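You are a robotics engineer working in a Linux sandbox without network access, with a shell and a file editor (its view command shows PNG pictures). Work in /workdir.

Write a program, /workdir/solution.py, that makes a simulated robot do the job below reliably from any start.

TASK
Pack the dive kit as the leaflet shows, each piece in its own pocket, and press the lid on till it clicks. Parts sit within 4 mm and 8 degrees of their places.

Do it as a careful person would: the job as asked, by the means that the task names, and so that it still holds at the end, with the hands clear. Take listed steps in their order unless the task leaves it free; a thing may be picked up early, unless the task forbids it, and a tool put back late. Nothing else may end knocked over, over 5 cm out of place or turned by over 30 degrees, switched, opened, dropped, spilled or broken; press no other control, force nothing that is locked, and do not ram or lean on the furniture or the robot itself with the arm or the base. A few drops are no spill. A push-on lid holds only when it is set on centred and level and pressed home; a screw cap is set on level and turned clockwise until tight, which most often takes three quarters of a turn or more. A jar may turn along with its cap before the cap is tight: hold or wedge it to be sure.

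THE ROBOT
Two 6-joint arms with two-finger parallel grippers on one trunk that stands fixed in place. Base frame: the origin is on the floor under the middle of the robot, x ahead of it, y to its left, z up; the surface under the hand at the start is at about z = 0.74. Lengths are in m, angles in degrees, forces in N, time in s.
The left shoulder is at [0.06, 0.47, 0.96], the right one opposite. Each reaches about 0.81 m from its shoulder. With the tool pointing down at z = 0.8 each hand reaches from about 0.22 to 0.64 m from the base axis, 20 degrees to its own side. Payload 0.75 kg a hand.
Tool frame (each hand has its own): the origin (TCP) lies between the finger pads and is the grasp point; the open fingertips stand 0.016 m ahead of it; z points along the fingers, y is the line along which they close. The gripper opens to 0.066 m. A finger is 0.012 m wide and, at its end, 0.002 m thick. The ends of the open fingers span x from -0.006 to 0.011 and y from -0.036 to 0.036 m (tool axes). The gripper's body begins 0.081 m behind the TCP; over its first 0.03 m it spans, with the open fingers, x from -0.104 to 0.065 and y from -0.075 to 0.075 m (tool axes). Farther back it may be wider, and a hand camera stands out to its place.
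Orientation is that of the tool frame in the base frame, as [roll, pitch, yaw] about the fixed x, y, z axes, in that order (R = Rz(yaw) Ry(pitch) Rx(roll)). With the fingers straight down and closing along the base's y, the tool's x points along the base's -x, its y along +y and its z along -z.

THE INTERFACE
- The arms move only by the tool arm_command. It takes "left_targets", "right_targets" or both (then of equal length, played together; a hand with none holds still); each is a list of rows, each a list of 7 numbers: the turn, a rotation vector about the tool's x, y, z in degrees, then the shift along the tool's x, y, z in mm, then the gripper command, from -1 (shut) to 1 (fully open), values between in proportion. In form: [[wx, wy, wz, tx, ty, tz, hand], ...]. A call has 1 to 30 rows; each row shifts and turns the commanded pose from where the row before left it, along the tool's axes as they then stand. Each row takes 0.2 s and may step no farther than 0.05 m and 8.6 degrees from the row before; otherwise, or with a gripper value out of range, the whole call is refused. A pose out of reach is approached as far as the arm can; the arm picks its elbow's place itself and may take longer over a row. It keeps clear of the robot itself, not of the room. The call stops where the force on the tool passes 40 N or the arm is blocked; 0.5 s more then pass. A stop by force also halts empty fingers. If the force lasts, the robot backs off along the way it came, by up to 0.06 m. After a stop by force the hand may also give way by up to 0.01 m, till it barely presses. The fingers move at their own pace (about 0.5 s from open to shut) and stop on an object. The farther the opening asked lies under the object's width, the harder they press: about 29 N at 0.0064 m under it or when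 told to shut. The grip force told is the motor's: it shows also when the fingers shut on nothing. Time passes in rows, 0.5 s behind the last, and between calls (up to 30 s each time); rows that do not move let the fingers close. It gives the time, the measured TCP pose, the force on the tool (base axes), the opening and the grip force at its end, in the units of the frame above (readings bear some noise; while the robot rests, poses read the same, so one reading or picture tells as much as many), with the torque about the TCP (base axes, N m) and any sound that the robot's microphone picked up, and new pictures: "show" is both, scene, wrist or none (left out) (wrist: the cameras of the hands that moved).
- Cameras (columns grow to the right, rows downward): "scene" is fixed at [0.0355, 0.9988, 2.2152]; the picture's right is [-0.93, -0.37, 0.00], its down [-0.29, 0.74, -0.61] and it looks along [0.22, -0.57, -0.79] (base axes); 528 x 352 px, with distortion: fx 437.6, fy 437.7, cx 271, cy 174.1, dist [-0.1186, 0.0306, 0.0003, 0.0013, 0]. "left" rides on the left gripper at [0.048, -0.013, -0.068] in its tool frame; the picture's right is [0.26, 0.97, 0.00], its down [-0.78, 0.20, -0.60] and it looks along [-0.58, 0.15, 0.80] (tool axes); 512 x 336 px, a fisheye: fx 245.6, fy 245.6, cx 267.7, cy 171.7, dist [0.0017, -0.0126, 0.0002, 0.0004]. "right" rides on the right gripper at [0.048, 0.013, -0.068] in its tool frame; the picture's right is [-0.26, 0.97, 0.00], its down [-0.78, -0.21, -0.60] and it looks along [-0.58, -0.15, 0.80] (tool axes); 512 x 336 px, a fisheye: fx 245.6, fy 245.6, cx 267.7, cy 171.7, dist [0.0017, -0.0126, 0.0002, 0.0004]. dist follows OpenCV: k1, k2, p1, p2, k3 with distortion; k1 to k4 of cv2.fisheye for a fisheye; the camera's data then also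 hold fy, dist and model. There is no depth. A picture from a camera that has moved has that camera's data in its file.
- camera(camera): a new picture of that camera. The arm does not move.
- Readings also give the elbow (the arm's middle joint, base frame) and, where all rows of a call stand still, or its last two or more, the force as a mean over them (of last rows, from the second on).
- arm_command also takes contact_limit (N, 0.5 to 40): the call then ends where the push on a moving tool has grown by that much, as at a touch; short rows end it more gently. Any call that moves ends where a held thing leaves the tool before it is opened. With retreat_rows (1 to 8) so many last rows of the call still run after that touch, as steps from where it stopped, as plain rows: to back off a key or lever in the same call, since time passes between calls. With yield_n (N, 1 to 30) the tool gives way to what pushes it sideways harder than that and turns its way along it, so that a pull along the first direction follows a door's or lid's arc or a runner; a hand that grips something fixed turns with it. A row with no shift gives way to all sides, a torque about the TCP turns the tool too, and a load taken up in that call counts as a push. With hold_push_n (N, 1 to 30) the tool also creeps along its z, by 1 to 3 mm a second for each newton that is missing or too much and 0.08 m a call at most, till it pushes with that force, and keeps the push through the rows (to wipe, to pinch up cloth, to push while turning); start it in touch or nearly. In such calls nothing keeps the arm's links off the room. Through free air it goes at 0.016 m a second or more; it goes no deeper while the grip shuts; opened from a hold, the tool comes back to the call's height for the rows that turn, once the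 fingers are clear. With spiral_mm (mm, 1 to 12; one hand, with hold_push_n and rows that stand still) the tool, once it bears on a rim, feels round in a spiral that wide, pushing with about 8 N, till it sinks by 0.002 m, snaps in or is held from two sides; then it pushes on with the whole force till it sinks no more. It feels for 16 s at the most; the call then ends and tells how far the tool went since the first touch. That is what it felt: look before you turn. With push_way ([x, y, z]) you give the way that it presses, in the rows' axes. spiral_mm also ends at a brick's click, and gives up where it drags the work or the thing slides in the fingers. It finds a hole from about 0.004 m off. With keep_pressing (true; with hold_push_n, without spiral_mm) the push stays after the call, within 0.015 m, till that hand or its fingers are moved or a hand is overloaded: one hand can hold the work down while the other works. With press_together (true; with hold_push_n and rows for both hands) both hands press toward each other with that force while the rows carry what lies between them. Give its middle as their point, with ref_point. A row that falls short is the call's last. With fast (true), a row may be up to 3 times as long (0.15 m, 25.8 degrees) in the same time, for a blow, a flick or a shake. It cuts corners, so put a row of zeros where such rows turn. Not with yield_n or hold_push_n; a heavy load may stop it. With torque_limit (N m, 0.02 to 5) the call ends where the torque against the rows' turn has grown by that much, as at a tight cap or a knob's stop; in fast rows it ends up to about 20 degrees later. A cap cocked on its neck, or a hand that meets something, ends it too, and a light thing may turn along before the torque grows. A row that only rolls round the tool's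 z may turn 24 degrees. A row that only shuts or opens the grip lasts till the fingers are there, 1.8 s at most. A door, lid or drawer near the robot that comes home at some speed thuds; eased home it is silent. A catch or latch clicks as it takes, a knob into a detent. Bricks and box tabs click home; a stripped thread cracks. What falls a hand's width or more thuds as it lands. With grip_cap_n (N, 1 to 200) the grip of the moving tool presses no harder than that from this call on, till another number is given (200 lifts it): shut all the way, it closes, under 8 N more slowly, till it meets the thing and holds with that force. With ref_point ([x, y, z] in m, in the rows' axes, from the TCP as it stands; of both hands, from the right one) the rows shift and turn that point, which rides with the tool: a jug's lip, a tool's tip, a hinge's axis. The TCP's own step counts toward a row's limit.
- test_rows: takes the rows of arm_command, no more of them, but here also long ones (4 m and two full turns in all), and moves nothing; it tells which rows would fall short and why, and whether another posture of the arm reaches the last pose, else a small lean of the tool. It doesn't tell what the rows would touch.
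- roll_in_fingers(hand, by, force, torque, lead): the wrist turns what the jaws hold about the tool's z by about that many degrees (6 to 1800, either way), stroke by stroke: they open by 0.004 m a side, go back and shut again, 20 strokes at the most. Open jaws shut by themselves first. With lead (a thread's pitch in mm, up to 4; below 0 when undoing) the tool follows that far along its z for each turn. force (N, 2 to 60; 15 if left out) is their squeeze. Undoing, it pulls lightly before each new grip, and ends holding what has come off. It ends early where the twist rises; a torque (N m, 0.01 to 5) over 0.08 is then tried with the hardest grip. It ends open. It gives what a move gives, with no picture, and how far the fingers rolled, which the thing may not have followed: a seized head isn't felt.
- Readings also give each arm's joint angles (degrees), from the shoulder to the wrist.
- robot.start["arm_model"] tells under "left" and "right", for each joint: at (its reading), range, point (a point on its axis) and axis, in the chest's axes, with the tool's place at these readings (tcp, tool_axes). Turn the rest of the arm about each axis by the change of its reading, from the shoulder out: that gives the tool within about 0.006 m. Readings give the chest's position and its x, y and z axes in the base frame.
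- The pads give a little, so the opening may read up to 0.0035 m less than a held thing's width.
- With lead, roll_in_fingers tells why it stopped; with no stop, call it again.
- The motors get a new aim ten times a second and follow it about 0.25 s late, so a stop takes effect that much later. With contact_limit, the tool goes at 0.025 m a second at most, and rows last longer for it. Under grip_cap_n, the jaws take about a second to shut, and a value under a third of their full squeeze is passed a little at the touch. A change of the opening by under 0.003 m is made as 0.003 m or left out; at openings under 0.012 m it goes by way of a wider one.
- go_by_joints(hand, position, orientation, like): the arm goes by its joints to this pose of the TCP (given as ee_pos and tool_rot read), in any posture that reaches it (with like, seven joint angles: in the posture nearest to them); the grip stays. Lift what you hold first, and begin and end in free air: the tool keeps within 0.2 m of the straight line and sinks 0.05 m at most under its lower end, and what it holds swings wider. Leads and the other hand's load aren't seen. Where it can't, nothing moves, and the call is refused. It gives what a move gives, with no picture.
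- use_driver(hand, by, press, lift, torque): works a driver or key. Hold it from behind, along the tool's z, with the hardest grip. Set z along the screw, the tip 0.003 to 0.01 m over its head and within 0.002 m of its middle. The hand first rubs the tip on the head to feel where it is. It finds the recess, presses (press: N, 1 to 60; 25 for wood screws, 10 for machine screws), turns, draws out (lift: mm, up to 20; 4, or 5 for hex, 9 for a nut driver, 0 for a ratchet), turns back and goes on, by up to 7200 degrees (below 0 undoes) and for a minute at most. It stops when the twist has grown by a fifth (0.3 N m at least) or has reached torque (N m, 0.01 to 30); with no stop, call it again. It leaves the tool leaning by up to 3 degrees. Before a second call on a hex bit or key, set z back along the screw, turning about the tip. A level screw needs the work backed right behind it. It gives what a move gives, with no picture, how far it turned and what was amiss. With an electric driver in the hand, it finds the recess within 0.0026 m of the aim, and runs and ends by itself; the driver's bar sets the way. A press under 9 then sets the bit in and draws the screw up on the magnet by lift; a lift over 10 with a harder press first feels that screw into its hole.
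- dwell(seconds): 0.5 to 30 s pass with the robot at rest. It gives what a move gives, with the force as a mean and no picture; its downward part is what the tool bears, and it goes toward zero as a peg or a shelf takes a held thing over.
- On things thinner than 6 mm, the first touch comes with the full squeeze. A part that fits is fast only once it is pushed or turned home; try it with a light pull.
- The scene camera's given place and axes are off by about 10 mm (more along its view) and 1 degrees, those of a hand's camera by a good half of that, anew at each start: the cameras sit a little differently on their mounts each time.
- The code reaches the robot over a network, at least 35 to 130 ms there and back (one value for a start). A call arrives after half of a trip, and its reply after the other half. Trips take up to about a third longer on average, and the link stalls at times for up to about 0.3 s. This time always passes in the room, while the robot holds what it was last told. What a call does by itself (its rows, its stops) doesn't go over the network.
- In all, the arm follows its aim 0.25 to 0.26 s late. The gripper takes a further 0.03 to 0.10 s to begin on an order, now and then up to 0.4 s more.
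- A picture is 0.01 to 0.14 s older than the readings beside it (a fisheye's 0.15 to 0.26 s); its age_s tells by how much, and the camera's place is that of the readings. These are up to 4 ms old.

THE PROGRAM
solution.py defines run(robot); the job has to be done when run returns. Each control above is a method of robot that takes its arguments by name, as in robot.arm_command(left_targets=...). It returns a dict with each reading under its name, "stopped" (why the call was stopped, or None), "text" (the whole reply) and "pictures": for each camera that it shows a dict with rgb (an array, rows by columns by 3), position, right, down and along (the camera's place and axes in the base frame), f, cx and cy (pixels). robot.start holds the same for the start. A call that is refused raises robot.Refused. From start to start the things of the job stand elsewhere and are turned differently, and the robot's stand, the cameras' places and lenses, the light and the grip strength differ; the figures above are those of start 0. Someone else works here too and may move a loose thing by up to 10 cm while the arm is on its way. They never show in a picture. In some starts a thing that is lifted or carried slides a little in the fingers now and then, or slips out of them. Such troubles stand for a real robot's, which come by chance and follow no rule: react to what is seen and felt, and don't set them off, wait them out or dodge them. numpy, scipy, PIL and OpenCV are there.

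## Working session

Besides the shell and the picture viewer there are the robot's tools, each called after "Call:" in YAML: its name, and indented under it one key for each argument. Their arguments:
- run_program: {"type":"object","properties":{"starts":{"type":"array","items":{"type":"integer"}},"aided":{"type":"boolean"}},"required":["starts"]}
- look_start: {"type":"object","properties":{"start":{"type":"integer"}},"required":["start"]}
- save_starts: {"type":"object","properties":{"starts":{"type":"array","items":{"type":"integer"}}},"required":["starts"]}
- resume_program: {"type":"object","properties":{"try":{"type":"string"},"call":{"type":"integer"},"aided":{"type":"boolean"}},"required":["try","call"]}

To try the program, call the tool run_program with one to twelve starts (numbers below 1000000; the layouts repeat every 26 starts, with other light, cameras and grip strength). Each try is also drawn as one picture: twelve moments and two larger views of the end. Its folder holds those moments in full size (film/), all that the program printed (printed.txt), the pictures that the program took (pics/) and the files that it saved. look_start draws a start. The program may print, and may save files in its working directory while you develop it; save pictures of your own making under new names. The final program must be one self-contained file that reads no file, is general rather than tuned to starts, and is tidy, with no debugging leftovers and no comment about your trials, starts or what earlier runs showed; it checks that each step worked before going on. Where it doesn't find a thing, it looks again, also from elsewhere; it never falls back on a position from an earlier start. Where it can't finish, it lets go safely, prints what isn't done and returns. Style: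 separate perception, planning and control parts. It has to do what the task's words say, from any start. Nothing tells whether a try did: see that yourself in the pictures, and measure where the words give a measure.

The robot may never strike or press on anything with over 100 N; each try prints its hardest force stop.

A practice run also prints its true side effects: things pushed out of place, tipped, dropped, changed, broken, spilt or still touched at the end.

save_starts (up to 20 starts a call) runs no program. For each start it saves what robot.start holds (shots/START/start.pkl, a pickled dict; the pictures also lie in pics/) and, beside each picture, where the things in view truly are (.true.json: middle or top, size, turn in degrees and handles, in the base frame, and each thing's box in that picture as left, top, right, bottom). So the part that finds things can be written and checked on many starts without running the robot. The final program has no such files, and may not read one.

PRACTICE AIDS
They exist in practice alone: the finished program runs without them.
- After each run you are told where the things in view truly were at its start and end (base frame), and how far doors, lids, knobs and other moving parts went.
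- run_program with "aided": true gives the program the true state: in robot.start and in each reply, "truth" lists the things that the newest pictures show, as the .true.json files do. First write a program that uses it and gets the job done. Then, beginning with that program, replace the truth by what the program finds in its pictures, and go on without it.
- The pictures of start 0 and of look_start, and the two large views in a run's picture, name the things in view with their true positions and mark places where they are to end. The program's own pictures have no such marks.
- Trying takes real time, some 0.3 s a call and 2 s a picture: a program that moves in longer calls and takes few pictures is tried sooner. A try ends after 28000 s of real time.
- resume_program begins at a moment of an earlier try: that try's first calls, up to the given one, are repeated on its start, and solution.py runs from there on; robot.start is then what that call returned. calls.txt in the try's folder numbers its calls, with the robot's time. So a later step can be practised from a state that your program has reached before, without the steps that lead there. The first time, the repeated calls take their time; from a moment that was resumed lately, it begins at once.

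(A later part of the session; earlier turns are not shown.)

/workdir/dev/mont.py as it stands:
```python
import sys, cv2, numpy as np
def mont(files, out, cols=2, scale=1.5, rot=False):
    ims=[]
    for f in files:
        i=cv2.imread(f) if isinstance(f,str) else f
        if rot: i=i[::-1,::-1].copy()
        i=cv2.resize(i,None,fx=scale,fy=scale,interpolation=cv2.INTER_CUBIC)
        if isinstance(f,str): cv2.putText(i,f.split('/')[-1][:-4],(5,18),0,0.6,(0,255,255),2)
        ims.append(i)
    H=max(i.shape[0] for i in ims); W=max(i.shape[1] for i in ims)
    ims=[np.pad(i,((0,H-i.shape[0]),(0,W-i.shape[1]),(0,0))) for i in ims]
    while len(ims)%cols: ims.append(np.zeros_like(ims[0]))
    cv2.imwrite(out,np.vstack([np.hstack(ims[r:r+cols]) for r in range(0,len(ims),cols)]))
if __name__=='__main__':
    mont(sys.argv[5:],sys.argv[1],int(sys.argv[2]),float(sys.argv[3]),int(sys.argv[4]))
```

```bash
cd /workdir && cat src/40_motion.py src/60_arm.py dev/rec.py dev/e6.py dev/build.sh
```

```text
# ======================================================================
# Planning: clearance, routes and viewpoints
# ======================================================================

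POINTING_DOWN = frame(-X_AXIS, Y_AXIS)


def clearance(tools, balls, obstacles, enough=60.0):
    """For each tool pose, the least distance between the balls and the obstacles."""
    centres, radii = balls
    points = carry(tools, centres)
    low, high = points.min((0, 1)), points.max((0, 1))
    result = np.full(len(tools), enough)
    for body, placed in obstacles:
        origin = placed[:3, 3]
        if norm(origin - np.clip(origin, low, high)) < body.extent + radii.max() + enough:
            distance = body.distance((points - origin) @ placed[:3, :3]) - radii
            result = np.minimum(result, distance.min(1))
    return result


def joint_line(kinematics, start, end):
    """Joint values from start (left out) to end, a row's length apart."""
    distance, angle = gap(kinematics.tool(start), kinematics.tool(end))
    count = int(max(distance / 30, angle / 6, np.abs(end - start).max() / 7)) + 1
    return np.linspace(start, end, count + 1)[1:]


def tool_line(kinematics, start, end, step=8.0):
    """Joint values that take the tool along a straight line from start (left out) to end."""
    twist = twist_between(start, end)
    count = int(max(norm(twist[:3]) / step, norm(twist[3:]) / 4)) + 1
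    return kinematics.joints(nudge(start, np.outer(np.arange(1, count + 1) / count, twist)))


DETOURS = sorted((np.array([waist, -lift, fold, 0, 0, 0]) for waist in (0, -6, 6, -12, 12)
                  for lift, fold in ((0, 0), (3, 0), (6, 0), (10, 0), (15, 0), (16, 14), (26, 22))),
                 key=lambda detour: np.abs(detour).sum())


def plan_route(kinematics, start, end, balls, obstacles, wanted=25.0):
    """A path in joint space that bends up and aside just enough to keep its distance."""
    line = joint_line(kinematics, start, end)
    if len(line) < 3:
        return line
    share = np.arange(1, len(line) + 1) / len(line)
    bulge = ramp(np.minimum(share, 1 - share), 0, max(0.25, 1.5 / len(line)))
    at_ends = clearance(kinematics.tool(np.array([start, end])), balls, obstacles)
    needed = np.minimum(wanted, np.interp(share, (0, 1), at_ends) - 3 + wanted * bulge)
    best, best_spare = line, -np.inf
    for detour in DETOURS:
        path = line + np.outer(bulge, detour)
        if kinematics.margin(path[:-1]).min() < min(0, kinematics.margin(start)):
            continue
        spare = (clearance(kinematics.tool(path), balls, obstacles) - needed).min()
        if spare > best_spare:
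            best, best_spare = path, spare
        if spare >= 0:
            break
    return best


def tool_orientations(tilts=(15, 30, 45)):
    leans = [np.eye(4)] + [about(Z_AXIS, way) @ about(Y_AXIS, -tilt) @ about(Z_AXIS, -way)
                           for tilt in tilts for way in range(0, 360, 45)]
    return np.array([lean @ about(Z_AXIS, yaw) @ POINTING_DOWN
                     for lean in leans for yaw in range(0, 360, 20)])


ORIENTATIONS = tool_orientations()


def viewpoints(arm, target, distance, obstacles, room=45.0, angle=18.0):
    """Joint values from which the camera has the target at a distance, just ahead of the fingertips.

    The angle is measured from the tool's axis towards the fingers. Also returns the sight lines.
    """
    sight = about(Y_AXIS, -angle)[:3, 2]
    tools = ORIENTATIONS.copy()
    tools[:, :3, 3] = target - tools[:, :3, :3] @ (arm.mount[:3, 3] + distance * sight)
    joints = arm.kinematics.joints(tools)
    sights = tools[:, :3, :3] @ sight
    good = (arm.kinematics.margin(joints) > 6) & (np.abs(joints[:, 3]) < 80) & (sights[:, 2] < -0.5)
    if good.any():
        good[good] = clearance(tools[good], gripper_balls(FULL_OPENING), obstacles, room + 1) > room
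    return joints[good], sights[good]


def most_varied(features, count, first=0):
    """Indices of rows that lie as far from each other as may be."""
    chosen = [first]
    while len(chosen) < min(count, len(features)):
        chosen.append(np.min([norm(features - features[index]) for index in chosen], 0).argmax())
    return chosen


# ======================================================================
# Control
# ======================================================================

class Blocked(Exception):
    """The robot ended a move early."""


class Arm:
    """Drives one arm in joint space, making up for the friction of its soft joints."""

    MOST_ROWS = 30
    FRICTION = np.array([0.15, 1.15, 0.3, 0.2, 0.2, 0.2])
    SAG = np.array([0.0, 0.8, 0.0, 0.0, 0.0, 0.0])

    def __init__(self, robot, side):
        self.robot, self.side = robot, side
        self.kinematics = Kinematics(side)
        self.grip = FULL_OPENING
        self.read(robot.start)
        self.command = self.joints.copy()
        picture = robot.start['pictures'][side]
        self.lens = Lens(picture)
        camera = frame(picture['right'], picture['down'], 1000 * np.array(picture['position']))
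        camera[:3, :3] = Rotation.from_matrix(camera[:3, :3]).as_matrix()
        self.mount = inverse(self.reading) @ camera
        self.finger_masks = {}
        self.sightings = []

    def read(self, reply):
        self.reading = pose(1000 * np.array(reply[self.side + '_ee_pos']))
        self.reading[:3, :3] = Rotation.from_euler(
            'xyz', reply[self.side + '_tool_rot'], degrees=True).as_matrix()
        self.joints = self.kinematics.ideal_joints(self.reading)
        if np.isnan(self.joints).any():
            self.joints = np.delete(reply[self.side + '_joint angles'], 2)
        self.opening = 1000 * reply[self.side + '_gripper_width']
        self.force = np.array(reply[self.side + '_contact_force'])
        self.reply = reply

    @property
    def tool(self):
        return self.kinematics.tool(self.joints)

    def rows(self, commands):
        """Rows for arm_command that lead through the joint commands, split where too long."""
        rows, last = [], self.command
        grip = float(np.clip(2 * self.grip / FULL_OPENING - 1, -1, 1))
        for command in commands:
            for count in itertools.count(1):
                tools = self.kinematics.ideal_tool(np.linspace(last, command, count + 1))
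                steps = twist_between(np.eye(4), inverse(tools[:-1]) @ tools[1:])
                if norm(steps[:, :3]).max() < 45 and norm(steps[:, 3:]).max() < 8:
                    break
            rows += [[*step[3:].tolist(), *step[:3].tolist(), grip] for step in steps]
            last = command
        return rows

    def send(self, commands, show=False, **options):
        rows = self.rows(commands)
        self.command = np.array(commands[-1])
        for first in range(0, len(rows), self.MOST_ROWS):
            if show and first + self.MOST_ROWS >= len(rows):
                options['show'] = 'wrist'
            targets = {self.side + '_targets': rows[first:first + self.MOST_ROWS]}
            self.read(self.robot.arm_command(**targets, **options))
            if self.reply['stopped']:
                raise Blocked(self.reply['stopped'])

    def go_by_joints(self, joints):
        """An absolute move, after which the commanded pose is known exactly."""
        tool = self.kinematics.ideal_tool(joints)
        self.read(self.robot.go_by_joints(
            hand=self.side, position=(tool[:3, 3] / 1000).tolist(),
            orientation=Rotation.from_matrix(tool[:3, :3]).as_euler('xyz', degrees=True).tolist(),
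            like=np.insert(joints, 2, 0.0).tolist()))
        self.command = np.array(joints)

    def slack(self, joints, direction):
        """How far the joints stay from their command when they last moved in these directions."""
        return self.SAG - self.FRICTION * direction

    def follow(self, path, rest=0, show=False, **options):
        """Lead the joints themselves, not just their commands, along a path."""
        path = np.array(path)
        direction = np.tanh(np.diff(path, axis=0, prepend=[self.joints]) / 0.03)
        commands = list(path - self.slack(path, direction))
        self.send(commands + commands[-1:] * rest, show, **options)

    def set_grip(self, opening, **options):
        self.grip = opening
        self.send([self.command] * 2, **options)

    def view(self):
        """The picture that came with the last reply."""
        opening = round(self.opening)
        if opening not in self.finger_masks:
            self.finger_masks[opening] = self.lens.cover(whole_fingers(opening), inverse(self.mount), 3)
        return View(self.reply['pictures'][self.side]['rgb'], self.lens, self.tool @ self.mount,
                    ~self.finger_masks[opening], self.joints)

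    def look(self):
        self.send([self.command] * 2, show=True)
        return self.view()


import pickle, time
np.set_printoptions(suppress=True, precision=2, linewidth=170)
class Recorder:
    def __init__(s, robot):
        s.robot=robot; s.start=robot.start; s.Refused=robot.Refused; s.log=[dict(name='start',kw={},reply=robot.start,tag='start')]; s.tag=''; s.arms={}
    def __getattr__(s, name):
        def call(**kw):
            r=getattr(s.robot,name)(**kw); r2=dict(r); 
            s.log.append(dict(name=name,kw=kw,reply=r2,tag=s.tag,cmd={h:a.command.copy() for h,a in s.arms.items()})); return r
        return call
    def save(s): pickle.dump(s.log,open('log.pkl','wb'))
def truth_pose(t): return pose(np.array(t['centre'])*1000,(0,0,t['yaw']))
def run(robot):
    R=Recorder(robot); arms={h:Arm(R,h) for h in ('left','right')}; R.arms=arms
    truth=robot.start['truth']; rng=np.random.default_rng(1)
    case=np.array([t for t in truth if t['name']=='red filter'][0]['centre'])*1000+[10,240,14]; C=pose(case,(0,0,-90))
    OB=[(b,C) for b in (box(3000,3000,-500,0),SIDE_WALL,LEAFLET)]
    def travel(a,q,show=False): a.follow(plan_route(a.kinematics,a.joints,q,gripper_balls(66),OB,45),rest=3 if show else 0,show=show)
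    def tour(arm,Q):
        Q=list(Q)
        while Q: travel(arm,Q.pop(int(np.argmin([np.abs(q-arm.joints).max() for q in Q]))),True)
    try:
        home={h:arms[h].kinematics.ideal_joints(pose((360,380*(1 if h=='left' else -1),980))@about(Y_AXIS,-15)@POINTING_DOWN) for h in arms}
        for h,a in arms.items():
            R.tag='sync'; a.go_by_joints(home[h])
            R.tag='finger'; a.look()
            for w in (40,16): a.set_grip(w); a.look()
            a.set_grip(66)
        for h,a in arms.items():
            R.tag='case'; sg=1 if h=='left' else -1
            Q=np.vstack([viewpoints(a,case+[0,25*sg,0],d,OB,59,24)[0] for d in (170,230)]); Q=Q[np.abs(Q[:,5])<130]
            tour(a,Q[most_varied(Q*[3,3,2,1,1,0.5],9)])
            if h=='left':
                R.tag='lid'; lid=np.array([t for t in truth if 'lid' in t['name']][0]['centre'])*1000
                for d,n in ((270,3),(170,3)):
                    Q,S=viewpoints(a,lid+[0,0,25],d,OB,59,24); tour(a,Q[most_varied(S,n)])
            else:
                R.tag='survey'
                for x,y in ((400,-150),(620,-220),(660,-350),(600,-500),(400,-500),(400,-330)):
                    Q,S=viewpoints(a,case*[1,1,0]+[x-510,y-30,750],280,OB,59,20); T=a.kinematics.tool(Q); travel(a,Q[(norm(S-[0.3,0,-1])+norm(T[:,:3,0]+[1,0,0])*0.5).argmin()],True)
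                for i,t in enumerate(sorted(truth,key=lambda t:np.arctan2(t['centre'][1]+.47,t['centre'][0]-.06))):
                    if 'lid' in t['name'] or t['name'] in('orange filter','purple filter'): continue
                    R.tag='part %s %s'%(t['name'],t['centre'])
                    for d in (150,175,200,240):
                        Q,S=viewpoints(a,np.array(t['centre'])*1000,d,OB,33)
                        if len(Q)>8: break
                    if len(Q): tour(a,Q[most_varied(S,4,rng.integers(len(Q)))])
            R.tag='steps'
            for tg in ((380,0,860),(500,60*sg,860),(450,330*sg,860)):
                Q,S=viewpoints(a,np.array(tg)-[0,0,60],150,OB); q=Q[rng.integers(len(Q))]; travel(a,q); T=a.kinematics.tool(q)
                for k in range(20):
                    q=a.kinematics.joints(nudge(T,np.r_[rng.uniform(-8,8,2),rng.uniform(0,25),0,0,0]))
                    if a.kinematics.margin(q)>0: a.follow(np.linspace(a.joints,q,3)[1:])
            travel(a,home[h])
    finally:
        R.save()
#!/bin/bash
# build.sh [extra files]: src + extras -> solution.py
cd /workdir; cat src/*.py "$@" > solution.py; python -m py_compile solution.py
```

```bash
cd /workdir && cat dev/lib.py dev/data.py dev/shapefit.py && head -50 alltrue.txt
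```

```text
"""dev helper: exec all src modules into this namespace"""
import glob, pickle, sys, os, time
for _f in sorted(glob.glob('/workdir/src/*.py')):
    exec(compile(open(_f).read(), _f, 'exec'), globals())
np.set_printoptions(suppress=True, precision=2, linewidth=170)
sys.path.insert(0,'/workdir/dev')
from mont import mont
def read_pose(r,h):
    T=pose(np.array(r[h+'_ee_pos'])*1000); T[:3,:3]=Rotation.from_euler('xyz',r[h+'_tool_rot'],degrees=True).as_matrix(); return T
def pic_pose(p):
    T=pose(np.array(p['position'])*1000); T[:3,:3]=Rotation.from_matrix(np.array([p['right'],p['down'],p['along']]).T).as_matrix(); return T
NOM={'right':pose((47.8,12.7,-68.3)),'left':pose((47.8,-12.7,-68.3))}
NOM['right'][:3,:3]=Rotation.from_matrix([[-.2563,-.7758,-.5766],[.9666,-.2057,-.1528],[0,-.5965,.8026]]).as_matrix()
NOM['left'][:3,:3]=Rotation.from_matrix([[.2559,-.7757,-.5769],[.9667,.2055,.1525],[0,-.5967,.8024]]).as_matrix()
def bgr(view): return np.clip(view.colour[...,::-1]*165,0,255).astype(np.uint8).copy()
def draw(view,items,sc=2,crop=None,others=(),reach=2):
    """items: (shape,pose). green = matched, red = not"""
    im=bgr(view); im[~view.clear]=im[~view.clear]*0.7+[30,0,30]
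    im=cv2.resize(im,None,fx=sc,fy=sc,interpolation=cv2.INTER_CUBIC); U=[]
    for sh,P in items:
        c=visible_contour(view,sh,P,others); m=match_edges(view,sh,P,reach,others); r=m.residuals(view,P)[0]
        good={tuple(p.round(3)) for p,e,w in zip(m.point,r,m.weight) if abs(e)<1 and w>0.15}
        for p,u,ce in zip(c.point,view.pixels(carry(P,c.point)),c.certain):
            U.append(u); cv2.circle(im,tuple((((u+0.5)*sc-0.5)*8).round().astype(int)),6,((0,255,0) if ce else (255,255,0)) if tuple(p.round(3)) in good else ((0,0,255) if ce else (255,0,255)),-1,cv2.LINE_AA,3)
    if crop:
        cc=(np.min(U,0)+np.max(U,0))/2 if U else np.array([256,168]); im=cv2.getRectSubPix(im,(int(crop*sc),int(crop*sc)),tuple((cc*sc).round().astype(float)))
    return im
def shape_residual(view,shape,P,rays,others=()):
    """signed px distance of measured rays (camera frame; with tangent sign) from the nearest model contour"""
    c=shape.contour(carry(inverse(P),view.camera[:3,3])); S=inverse(view.camera)@P
    d=unit(carry(S,c.point)); o=c.outward@S[:3,:3].T
    k=(rays[0]@d.T-2e-4*(1-np.abs(rays[1]@o.T))).argmax(1)
    return dot(rays[0]-d[k],o[k])*view.lens.focal[0]
def measured_rays(view,shape,P,reach,others=(),minw=0.15):
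    m=match_edges(view,shape,P,reach,others); d=unit(carry(inverse(view.camera)@P,m.point)); k=m.weight>minw
    return (unit(d-m.plane*dot(d,m.plane)[:,None])[k],m.plane[k],m.weight[k])
import sys; sys.path.insert(0,'/workdir/dev')
from lib import *
class FakeRobot:
    def __init__(s,start): s.start=start
def load(run,verbose=True):
    """returns log, calibrated arms, case pose (gauge = truth), and a function giving the view of a log entry"""
    log=pickle.load(open(f'/workdir/runs/{run}/log.pkl','rb')); st=log[0]['reply']; arms={h:Arm(FakeRobot(st),h) for h in ('left','right')}
    red=np.array([t for t in st['truth'] if t['name']=='red filter'][0]['centre'])*1000; case=pose((red[0]+10,red[1]+240,FOAM_TOP),(0,0,-90))
    def pics(tag,h): return [l for l in log[1:] if l['tag'].startswith(tag) and h in l['reply'].get('pictures',{})]
    def view(l,h): arms[h].read(l['reply']); return arms[h].view()
    for h,a in arms.items():
        nom=a.mount; a.mount,q=find_mount(a.lens,a.mount,[(l['reply']['pictures'][h]['rgb'],l['reply'][h+'_gripper_width']*1000) for l in pics('finger',h)])
        Q=[]
        for l in pics('case',h):
            v=view(l,h); f=acquire_case(v,case); Q.append(f.quality)
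            if f.quality>0.6: a.sightings.append(Sighting(v,f))
        if verbose: print(h,'mount',twist_between(nom,a.mount),round(q,2),'case',np.array(Q))
    _,m=calibrate(list(arms.values()),case,False)
    if verbose: print('misfit',m); [print(h,a.kinematics.offsets,twist_between(pose(a.kinematics.shoulder),a.kinematics.stand@pose(a.kinematics.shoulder)),twist_between(np.eye(4),a.kinematics.flange)) for h,a in arms.items()]
    return log,arms,case,pics,view
def topview(v,z,x0=250,x1=850,y0=-750,y1=100,cell=1.0):
    X,Y=np.meshgrid(np.arange(x1,x0,-cell),np.arange(y1,y0,-cell),indexing='ij'); px=v.pixels(np.dstack([X,Y,0*X+z]).reshape(-1,3)).reshape(X.shape+(2,))
    im=cv2.remap(bgr(v),px.astype(np.float32),None,cv2.INTER_CUBIC); im[~v.usable(px)]=0
    for x in range(-1000,1000,50):
        r=int((x1-x)/cell); c=int((y1-x)/cell); cv2.line(im,(0,r),(12,r),(0,255,255)); cv2.line(im,(c,0),(c,12),(0,255,255))
        cv2.putText(im,str(x),(14,r+4),0,0.35,(0,0,255)); cv2.putText(im,str(x),(c-14,24),0,0.35,(0,0,255))
    return im
def views():
    D=pickle.load(open('/workdir/dev/views.pkl','rb'))
    for d in D.values():
        for v in d['survey']+d['lid']+d['case']+[v for t,V in d['parts'] for v in V]: v.colour=v.colour.astype(np.float32)
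    return D
def crop(v,p,size,px=300):
    """pinhole re-rendering looking at p, z up"""
    e=v.camera[:3,3]; z=unit(p-e); x=unit(np.cross(z,Z_AXIS)); y=np.cross(z,x); g=np.linspace(-size/2,size/2,px)
    P=p+g[None,:,None]*x+g[:,None,None]*y; u=v.pixels(P.reshape(-1,3)).reshape(px,px,2).astype(np.float32)
    return cv2.remap((np.clip(v.colour[...,::-1]/1.55,0,1)**0.7*255).astype(np.uint8),u,None,cv2.INTER_CUBIC)
def face(v,P,origin,ex,ey,w,h,sc=5):
    g=np.arange(-w/2,w/2,1/sc); k=np.arange(h/2,-h/2,-1/sc); X=np.array(origin)+g[None,:,None]*np.array(ex)+k[:,None,None]*np.array(ey)
    u=v.pixels(carry(P,X.reshape(-1,3))).reshape(X.shape[:2]+(2,)).astype(np.float32)
    im=cv2.remap((np.clip(v.colour[...,::-1]/1.55,0,1)**0.7*255).astype(np.uint8),u,None,cv2.INTER_CUBIC)
    for a in range(-200,201,10):
        c=int((a+w/2)*sc); r=int((h/2-a)*sc); col=(0,0,255) if a==0 else (0,255,255)
        cv2.line(im,(c,0),(c,7),col); cv2.line(im,(0,r),(7,r),col)
        for b in range(-200,201,10): cv2.circle(im,(c,int((h/2-b)*sc)),1,col if b==0 else (0,255,255),-1)
    return im
def tpose(t): return pose(np.array(t['centre'])*1000,(0,0,t['yaw']))
import sys; sys.path.insert(0,'dev')
from data import *
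SIDES=[frame(-X_AXIS,Z_AXIS),frame(X_AXIS,Z_AXIS)]
M={}
def model(**p):
    def d(f): M[f.__name__.rstrip('_')]=(f,p); return f
    return d
@model(L=80,W=58,zt=12,r=4,bx=15,by=0,bw=33,br=2.5,top=20,ring=24,lw=22,lz0=-16,lz1=5)
def housing(L,W,zt,r,bx,by,bw,br,top,ring,lw,lz0,lz1):
    return Shape([box(L,W,-20,zt,SILVER,r),box(bw,bw,zt-br,top,DARK,br,bx,by)],[painted(circle(ring,bx,by),top,DARK,outside=True),painted(rectangle(lw,lz1-lz0,0,(lz0+lz1)/2),L/2,DARK,frame(-Y_AXIS,Z_AXIS))])
@model(L=66,W=46,zt=9.5,r=2.5,bx=15.5,by=-4,bw=26,br=2,top=15.5,ring=24,inner=19)
def camera(L,W,zt,r,bx,by,bw,br,top,ring,inner):
    return Shape([box(L,W,-15.5,zt,DARK,r),box(bw,bw,zt-br,top,DARK,br,bx,by)],[painted(circle(ring,bx,by),top,DARK,outside=True),painted(circle(inner,bx,by),top,DARK)])
@model(L=50,W=44,top=14,r=4,sl=33,sw=11.5,sx=0,sy=9)
def charger(L,W,top,r,sl,sw,sx,sy):
    return Shape([box(L,W,-14,top,WHITE,r)],[painted(rectangle(sl,sw,sx,y),top,DARK) for y in (sy,-sy)])
@model(L=40,W=26,zt=-1,r=2,pl=15,pw=3,px=0,py=6,top=13)
def buckle(L,W,zt,r,pl,pw,px,py,top):
    return Shape([box(L,W,-13,zt,BLUE,r)]+[box(pl,pw,zt-1,top,BLUE,0.8,px,y) for y in (-py,0,py)])
@model(L=32,W=11,top=17,r=1.,ll=26,z0=-13,z1=7)
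def battery(L,W,top,r,ll,z0,z1):
    return Shape([box(L,W,-17,top,WHITE,r)],[painted(rectangle(ll,z1-z0,0,(z0+z1)/2),W/2,DARK,f) for f in SIDES])
@model(L=110,W=28,top=14,r=7,bx=30,bw=4,bz=14)
def float_(L,W,top,r,bx,bw,bz):
    e=Edges.join([painted(rectangle(bw,14,x),bz,DARK,about(X_AXIS,a)) for x in (-bx,bx) for a in (0,90,180,270)])
    return Shape([box(L,W,-14,top,YELLOW,r)],[e[np.abs(e.tangent[:,0])<0.5]])
@model(D=40,top=15,r=2.5,d=32,dz=15)
def light(D,top,r,d,dz): return Shape([cylinder(D,-15,top,GREEN,r,sides=32)],[painted(circle(d,sides=32),dz,GREEN,outside=True)])
@model(D=25,zk=9,r=1.5,dc=9.5,zc=-6,ds=5,z0=-22.5)
def screw(D,zk,r,dc,zc,ds,z0): return Shape([cylinder(D,zk,22.5,DARK,r),cylinder(dc,zc,zk+0.5,DARK,0.3,sides=16),cylinder(ds,z0,zc+0.5,ANY,0.3,sides=12)],step=2)
@model(L=52,W=10,r=2,top=22)
def filter_(L,W,r,top): return Shape([box(L,W,-22,top,RED,r)])
@model(L=94,W=14,z0=20,r=1.5,px=41,pl=12,pw=12,zs=3,GL=284,GW=194,gl=278,gw=188,gz=-29,gr=10)
def lid(L,W,z0,r,px,pl,pw,zs,GL,GW,gl,gw,gz,gr):
    return Shape([box(L,W,z0,31,DARK,r)]+[box(pl,pw,zs,z0+2,DARK,r,x) for x in (-px,px)],[painted(rectangle(GL,GW,corner=gr),gz,DARK,step=6),painted(rectangle(gl,gw,corner=gr-3),gz,DARK,outside=True,step=6)])
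def upright_guesses(t):
    P=tpose(t)
    if t['tilt']<45: return [P]
    if t['tilt']>150: return [P@about(X_AXIS,180)]
    return [pose(P[:3,3])@about(Z_AXIS,y)@about(a,s*t['tilt']) for y in range(0,360,15) for a in (X_AXIS,Y_AXIS) for s in (1,)]
def instances(D,name):
    out=[]
    for s,d in D.items():
        C=d['casepose']; rack=(box(210,70,-40,-24,x=293,y=-10),C)
        if name=='lid':
            t=[t for t in d['truth'] if 'lid' in t['name']][0]
            if s: out.append((t,d['lid'],[]))
        for t,V in d['parts']:
            if name in t['name'] and not (name=='battery' and abs(t['centre'][2]-0.769)<1e-4): out.append((t,V,[rack,(CASE,C)]))
    return out
if __name__=='__main__':
    D=views(); ims=[]; OUT={}
    for name in sys.argv[1:]:
        f,p0=M[name]; x=np.array(list(p0.values()),float); x0=x.copy(); I=instances(D,name); sh=f(*x); P=[]
        for t,V,O in I:
            G=upright_guesses(t)
            if len(G)>1: G=[g for _,g in best_guesses(sh,G,level_shifts(2,2),V[:3],2,4)]
            P.append(max((fit_shape(sh,g,V,(12,8,8,5,5,3,2,2),others=O) for g in G),key=lambda f:f.quality).pose)
        for it in range(4):
            sh=f(*x); F=[fit_shape(sh,p,V,(3,2),others=O) for (t,V,O),p in zip(I,P)]; P=[a.pose for a in F]
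            R=[[measured_rays(v,sh,p,3 if it<2 else 2,O) for v in V] for (t,V,O),p in zip(I,P)]
            def res(sh,i,p): return np.concatenate([shape_residual(v,sh,p,r) for v,r in zip(I[i][1],R[i])])
            S=[f(*(x+0.02*e)) for e in np.eye(len(x))]; H=np.eye(len(x))*0.3; g=0.3*(x-x0)
            for i,p in enumerate(P):
                r=res(sh,i,p); A=np.clip(np.array([(res(s,i,p)-r)/0.02 for s in S]).T,-4,4); B=np.clip(np.array([(res(sh,i,nudge(p,0.02*e))-r)/0.02 for e in np.eye(6)]).T,-9,9)
                w=np.concatenate([r_[2] for r_ in R[i]])/(1+(r/(1 if it<2 else 0.5))**2); A=A-B@np.linalg.solve((B.T*w)@B+np.eye(6)*1e-2,(B.T*w)@A); H+=(A.T*w)@A; g+=(A.T*w)@r
            x=x-np.linalg.solve(H,g)
        sh=f(*x); F=[fit_shape(sh,p,V,(3,2),others=O) for (t,V,O),p in zip(I,P)]
        print(name,' '.join('%s=%.1f'%kv for kv in zip(p0,x)))
        for (t,V,O),a in zip(I,F): print('   q %.2f'%a.quality,'dpos',a.pose[:3,3]-np.array(t['centre'])*1000,'tilt %.1f/%d'%(angle_between(a.pose[:3,2],Z_AXIS),t['tilt']),'dyaw %.1f'%wrap(heading(a.pose[:3,0])-t['yaw']))
        OUT[name]=(x,[a.pose for a in F])
        ims+=[draw(v,[(sh,a.pose)],300/(130 if name!='lid' else 400),130 if name!='lid' else 400,O) for (t,V,O),a in list(zip(I,F))[:2] for v in V[:3]]
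    pickle.dump(OUT,open('dev/shapes_%s.pkl'%sys.argv[1],'wb')); mont(ims,'view/%s.png'%('a' if sys.argv[1]=='housing' else 'b'),6,1)
--- start 0
  black knob screw   [0.411, -0.587, 0.762] yaw    22.0 tilt 180 z [0.74, 0.785] size [0.025, 0.025, 0.045]
  black knob screw   [0.482, -0.464, 0.761] yaw   173.0 tilt  90 z [0.747, 0.775] size [0.025, 0.025, 0.045]
  blue buckle        [0.337, -0.359, 0.761] yaw  -178.0 tilt   0 z [0.748, 0.774] size [0.04, 0.026, 0.026]
  blue buckle        [0.553, -0.474, 0.758] yaw    36.0 tilt  15 z [0.739, 0.776] size [0.04, 0.026, 0.026]
  clear case lid     [0.475, 0.325, 0.779] yaw     1.0 tilt   0 z [0.748, 0.81] size [0.286, 0.196, 0.062]
  green dive light   [0.315, -0.2, 0.76] yaw  -167.0 tilt  20 z [0.738, 0.783] size [0.04, 0.04, 0.03]
  kit camera         [0.65, -0.32, 0.763] yaw    18.0 tilt   0 z [0.748, 0.779] size [0.066, 0.046, 0.031]
  orange filter      [0.5, -0.18, 0.774] yaw     0.0 tilt   0 z [0.752, 0.796] size [0.052, 0.01, 0.044]
  purple filter      [0.5, -0.24, 0.774] yaw     0.0 tilt   0 z [0.752, 0.796] size [0.052, 0.01, 0.044]
  red filter         [0.5, -0.21, 0.774] yaw     0.0 tilt   0 z [0.752, 0.796] size [0.052, 0.01, 0.044]
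  silver housing     [0.61, -0.19, 0.768] yaw   -85.0 tilt   0 z [0.748, 0.788] size [0.08, 0.058, 0.04]
  twin charger       [0.64, -0.449, 0.762] yaw     1.0 tilt   0 z [0.748, 0.776] size [0.05, 0.044, 0.028]
  white battery      [0.5, -0.345, 0.769] yaw     0.0 tilt   0 z [0.752, 0.786] size [0.032, 0.011, 0.034]
  white battery      [0.5, -0.315, 0.769] yaw     0.0 tilt   0 z [0.752, 0.786] size [0.032, 0.011, 0.034]
  white battery      [0.583, -0.376, 0.765] yaw    -4.0 tilt   0 z [0.748, 0.782] size [0.032, 0.011, 0.034]
  yellow float       [0.389, -0.279, 0.762] yaw  -156.0 tilt   0 z [0.748, 0.776] size [0.11, 0.028, 0.028]
--- start 1
  black knob screw   [0.471, -0.407, 0.761] yaw    17.0 tilt  90 z [0.748, 0.773] size [0.025, 0.025, 0.045]
  black knob screw   [0.576, -0.29, 0.761] yaw    71.0 tilt  90 z [0.748, 0.773] size [0.025, 0.025, 0.045]
  blue buckle        [0.353, -0.352, 0.761] yaw   132.0 tilt   0 z [0.748, 0.774] size [0.04, 0.026, 0.026]
  blue buckle        [0.417, -0.528, 0.753] yaw   102.0 tilt   0 z [0.74, 0.766] size [0.04, 0.026, 0.026]
  clear case lid     [0.476, 0.349, 0.779] yaw    35.0 tilt   0 z [0.748, 0.81] size [0.286, 0.196, 0.062]
  green dive light   [0.684, -0.247, 0.755] yaw  -178.0 tilt   0 z [0.74, 0.77] size [0.04, 0.04, 0.03]
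  kit camera         [0.496, -0.542, 0.755] yaw  -170.0 tilt   0 z [0.74, 0.771] size [0.066, 0.046, 0.031]
  orange filter      [0.5, -0.18, 0.774] yaw     0.0 tilt   0 z [0.752, 0.796] size [0.052, 0.01, 0.044]
  purple filter      [0.5, -0.24, 0.774] yaw     0.0 tilt   0 z [0.752, 0.796] size [0.052, 0.01, 0.044]
  red filter         [0.5, -0.21, 0.774] yaw     0.0 tilt   0 z [0.752, 0.796] size [0.052, 0.01, 0.044]
  silver housing     [0.701, -0.397, 0.764] yaw    42.0 tilt   6 z [0.74, 0.788] size [0.08, 0.058, 0.04]
  twin charger       [0.587, -0.387, 0.762] yaw   -49.0 tilt   0 z [0.748, 0.776] size [0.05, 0.044, 0.028]
  white battery      [0.5, -0.345, 0.769] yaw     0.0 tilt   0 z [0.752, 0.786] size [0.032, 0.011, 0.034]
  white battery      [0.5, -0.315, 0.769] yaw     0.0 tilt   0 z [0.752, 0.786] size [0.032, 0.011, 0.034]
  white battery      [0.65, -0.48, 0.757] yaw   166.0 tilt   0 z [0.74, 0.774] size [0.032, 0.011, 0.034]
  yellow float       [0.352, -0.225, 0.762] yaw   159.0 tilt   0 z [0.748, 0.776] size [0.11, 0.028, 0.028]
--- start 2
  black knob screw   [0.333, -0.547, 0.762] yaw   -33.0 tilt 180 z [0.74, 0.785] size [0.025, 0.025, 0.045]
  black knob screw   [0.643, -0.551, 0.762] yaw    -4.0 tilt 180 z [0.74, 0.785] size [0.025, 0.025, 0.045]
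  blue buckle        [0.318, -0.473, 0.753] yaw   -12.0 tilt   0 z [0.74, 0.766] size [0.04, 0.026, 0.026]
  blue buckle        [0.585, -0.388, 0.761] yaw   -46.0 tilt   0 z [0.748, 0.774] size [0.04, 0.026, 0.026]
  clear case lid     [0.565, 0.348, 0.778] yaw   -91.0 tilt   2 z [0.74, 0.816] size [0.286, 0.196, 0.062]
  green dive light   [0.503, -0.452, 0.763] yaw    39.0 tilt   0 z [0.748, 0.778] size [0.04, 0.04, 0.03]
  kit camera         [0.671, -0.316, 0.761] yaw  -121.0 tilt   9 z [0.74, 0.782] size [0.066, 0.046, 0.031]
  orange filter      [0.5, -0.18, 0.774] yaw     0.0 tilt   0 z [0.752, 0.796] size [0.052, 0.01, 0.044]
  purple filter      [0.5, -0.24, 0.774] yaw     0.0 tilt   0 z [0.752, 0.796] size [0.052, 0.01, 0.044]
  red filter         [0.5, -0.21, 0.774] yaw     0.0 tilt   0 z [0.752, 0.796] size [0.052, 0.01, 0.044]
  silver housing     [0.631, -0.188, 0.768] yaw   -25.0 tilt   0 z [0.748, 0.788] size [0.08, 0.058, 0.04]
  twin charger       [0.596, -0.469, 0.76] yaw   -64.0 tilt  13 z [0.74, 0.781] size [0.05, 0.044, 0.028]
  white battery      [0.5, -0.345, 0.769] yaw     0.0 tilt   0 z [0.752, 0.786] size [0.032, 0.011, 0.034]
  white battery      [0.5, -0.315, 0.769] yaw     0.0 tilt   0 z [0.752, 0.786] size [0.032, 0.011, 0.034]
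  white battery      [0.566, -0.298, 0.765] yaw   -33.0 tilt   0 z [0.748, 0.782] size [0.032, 0.011, 0.034]
```

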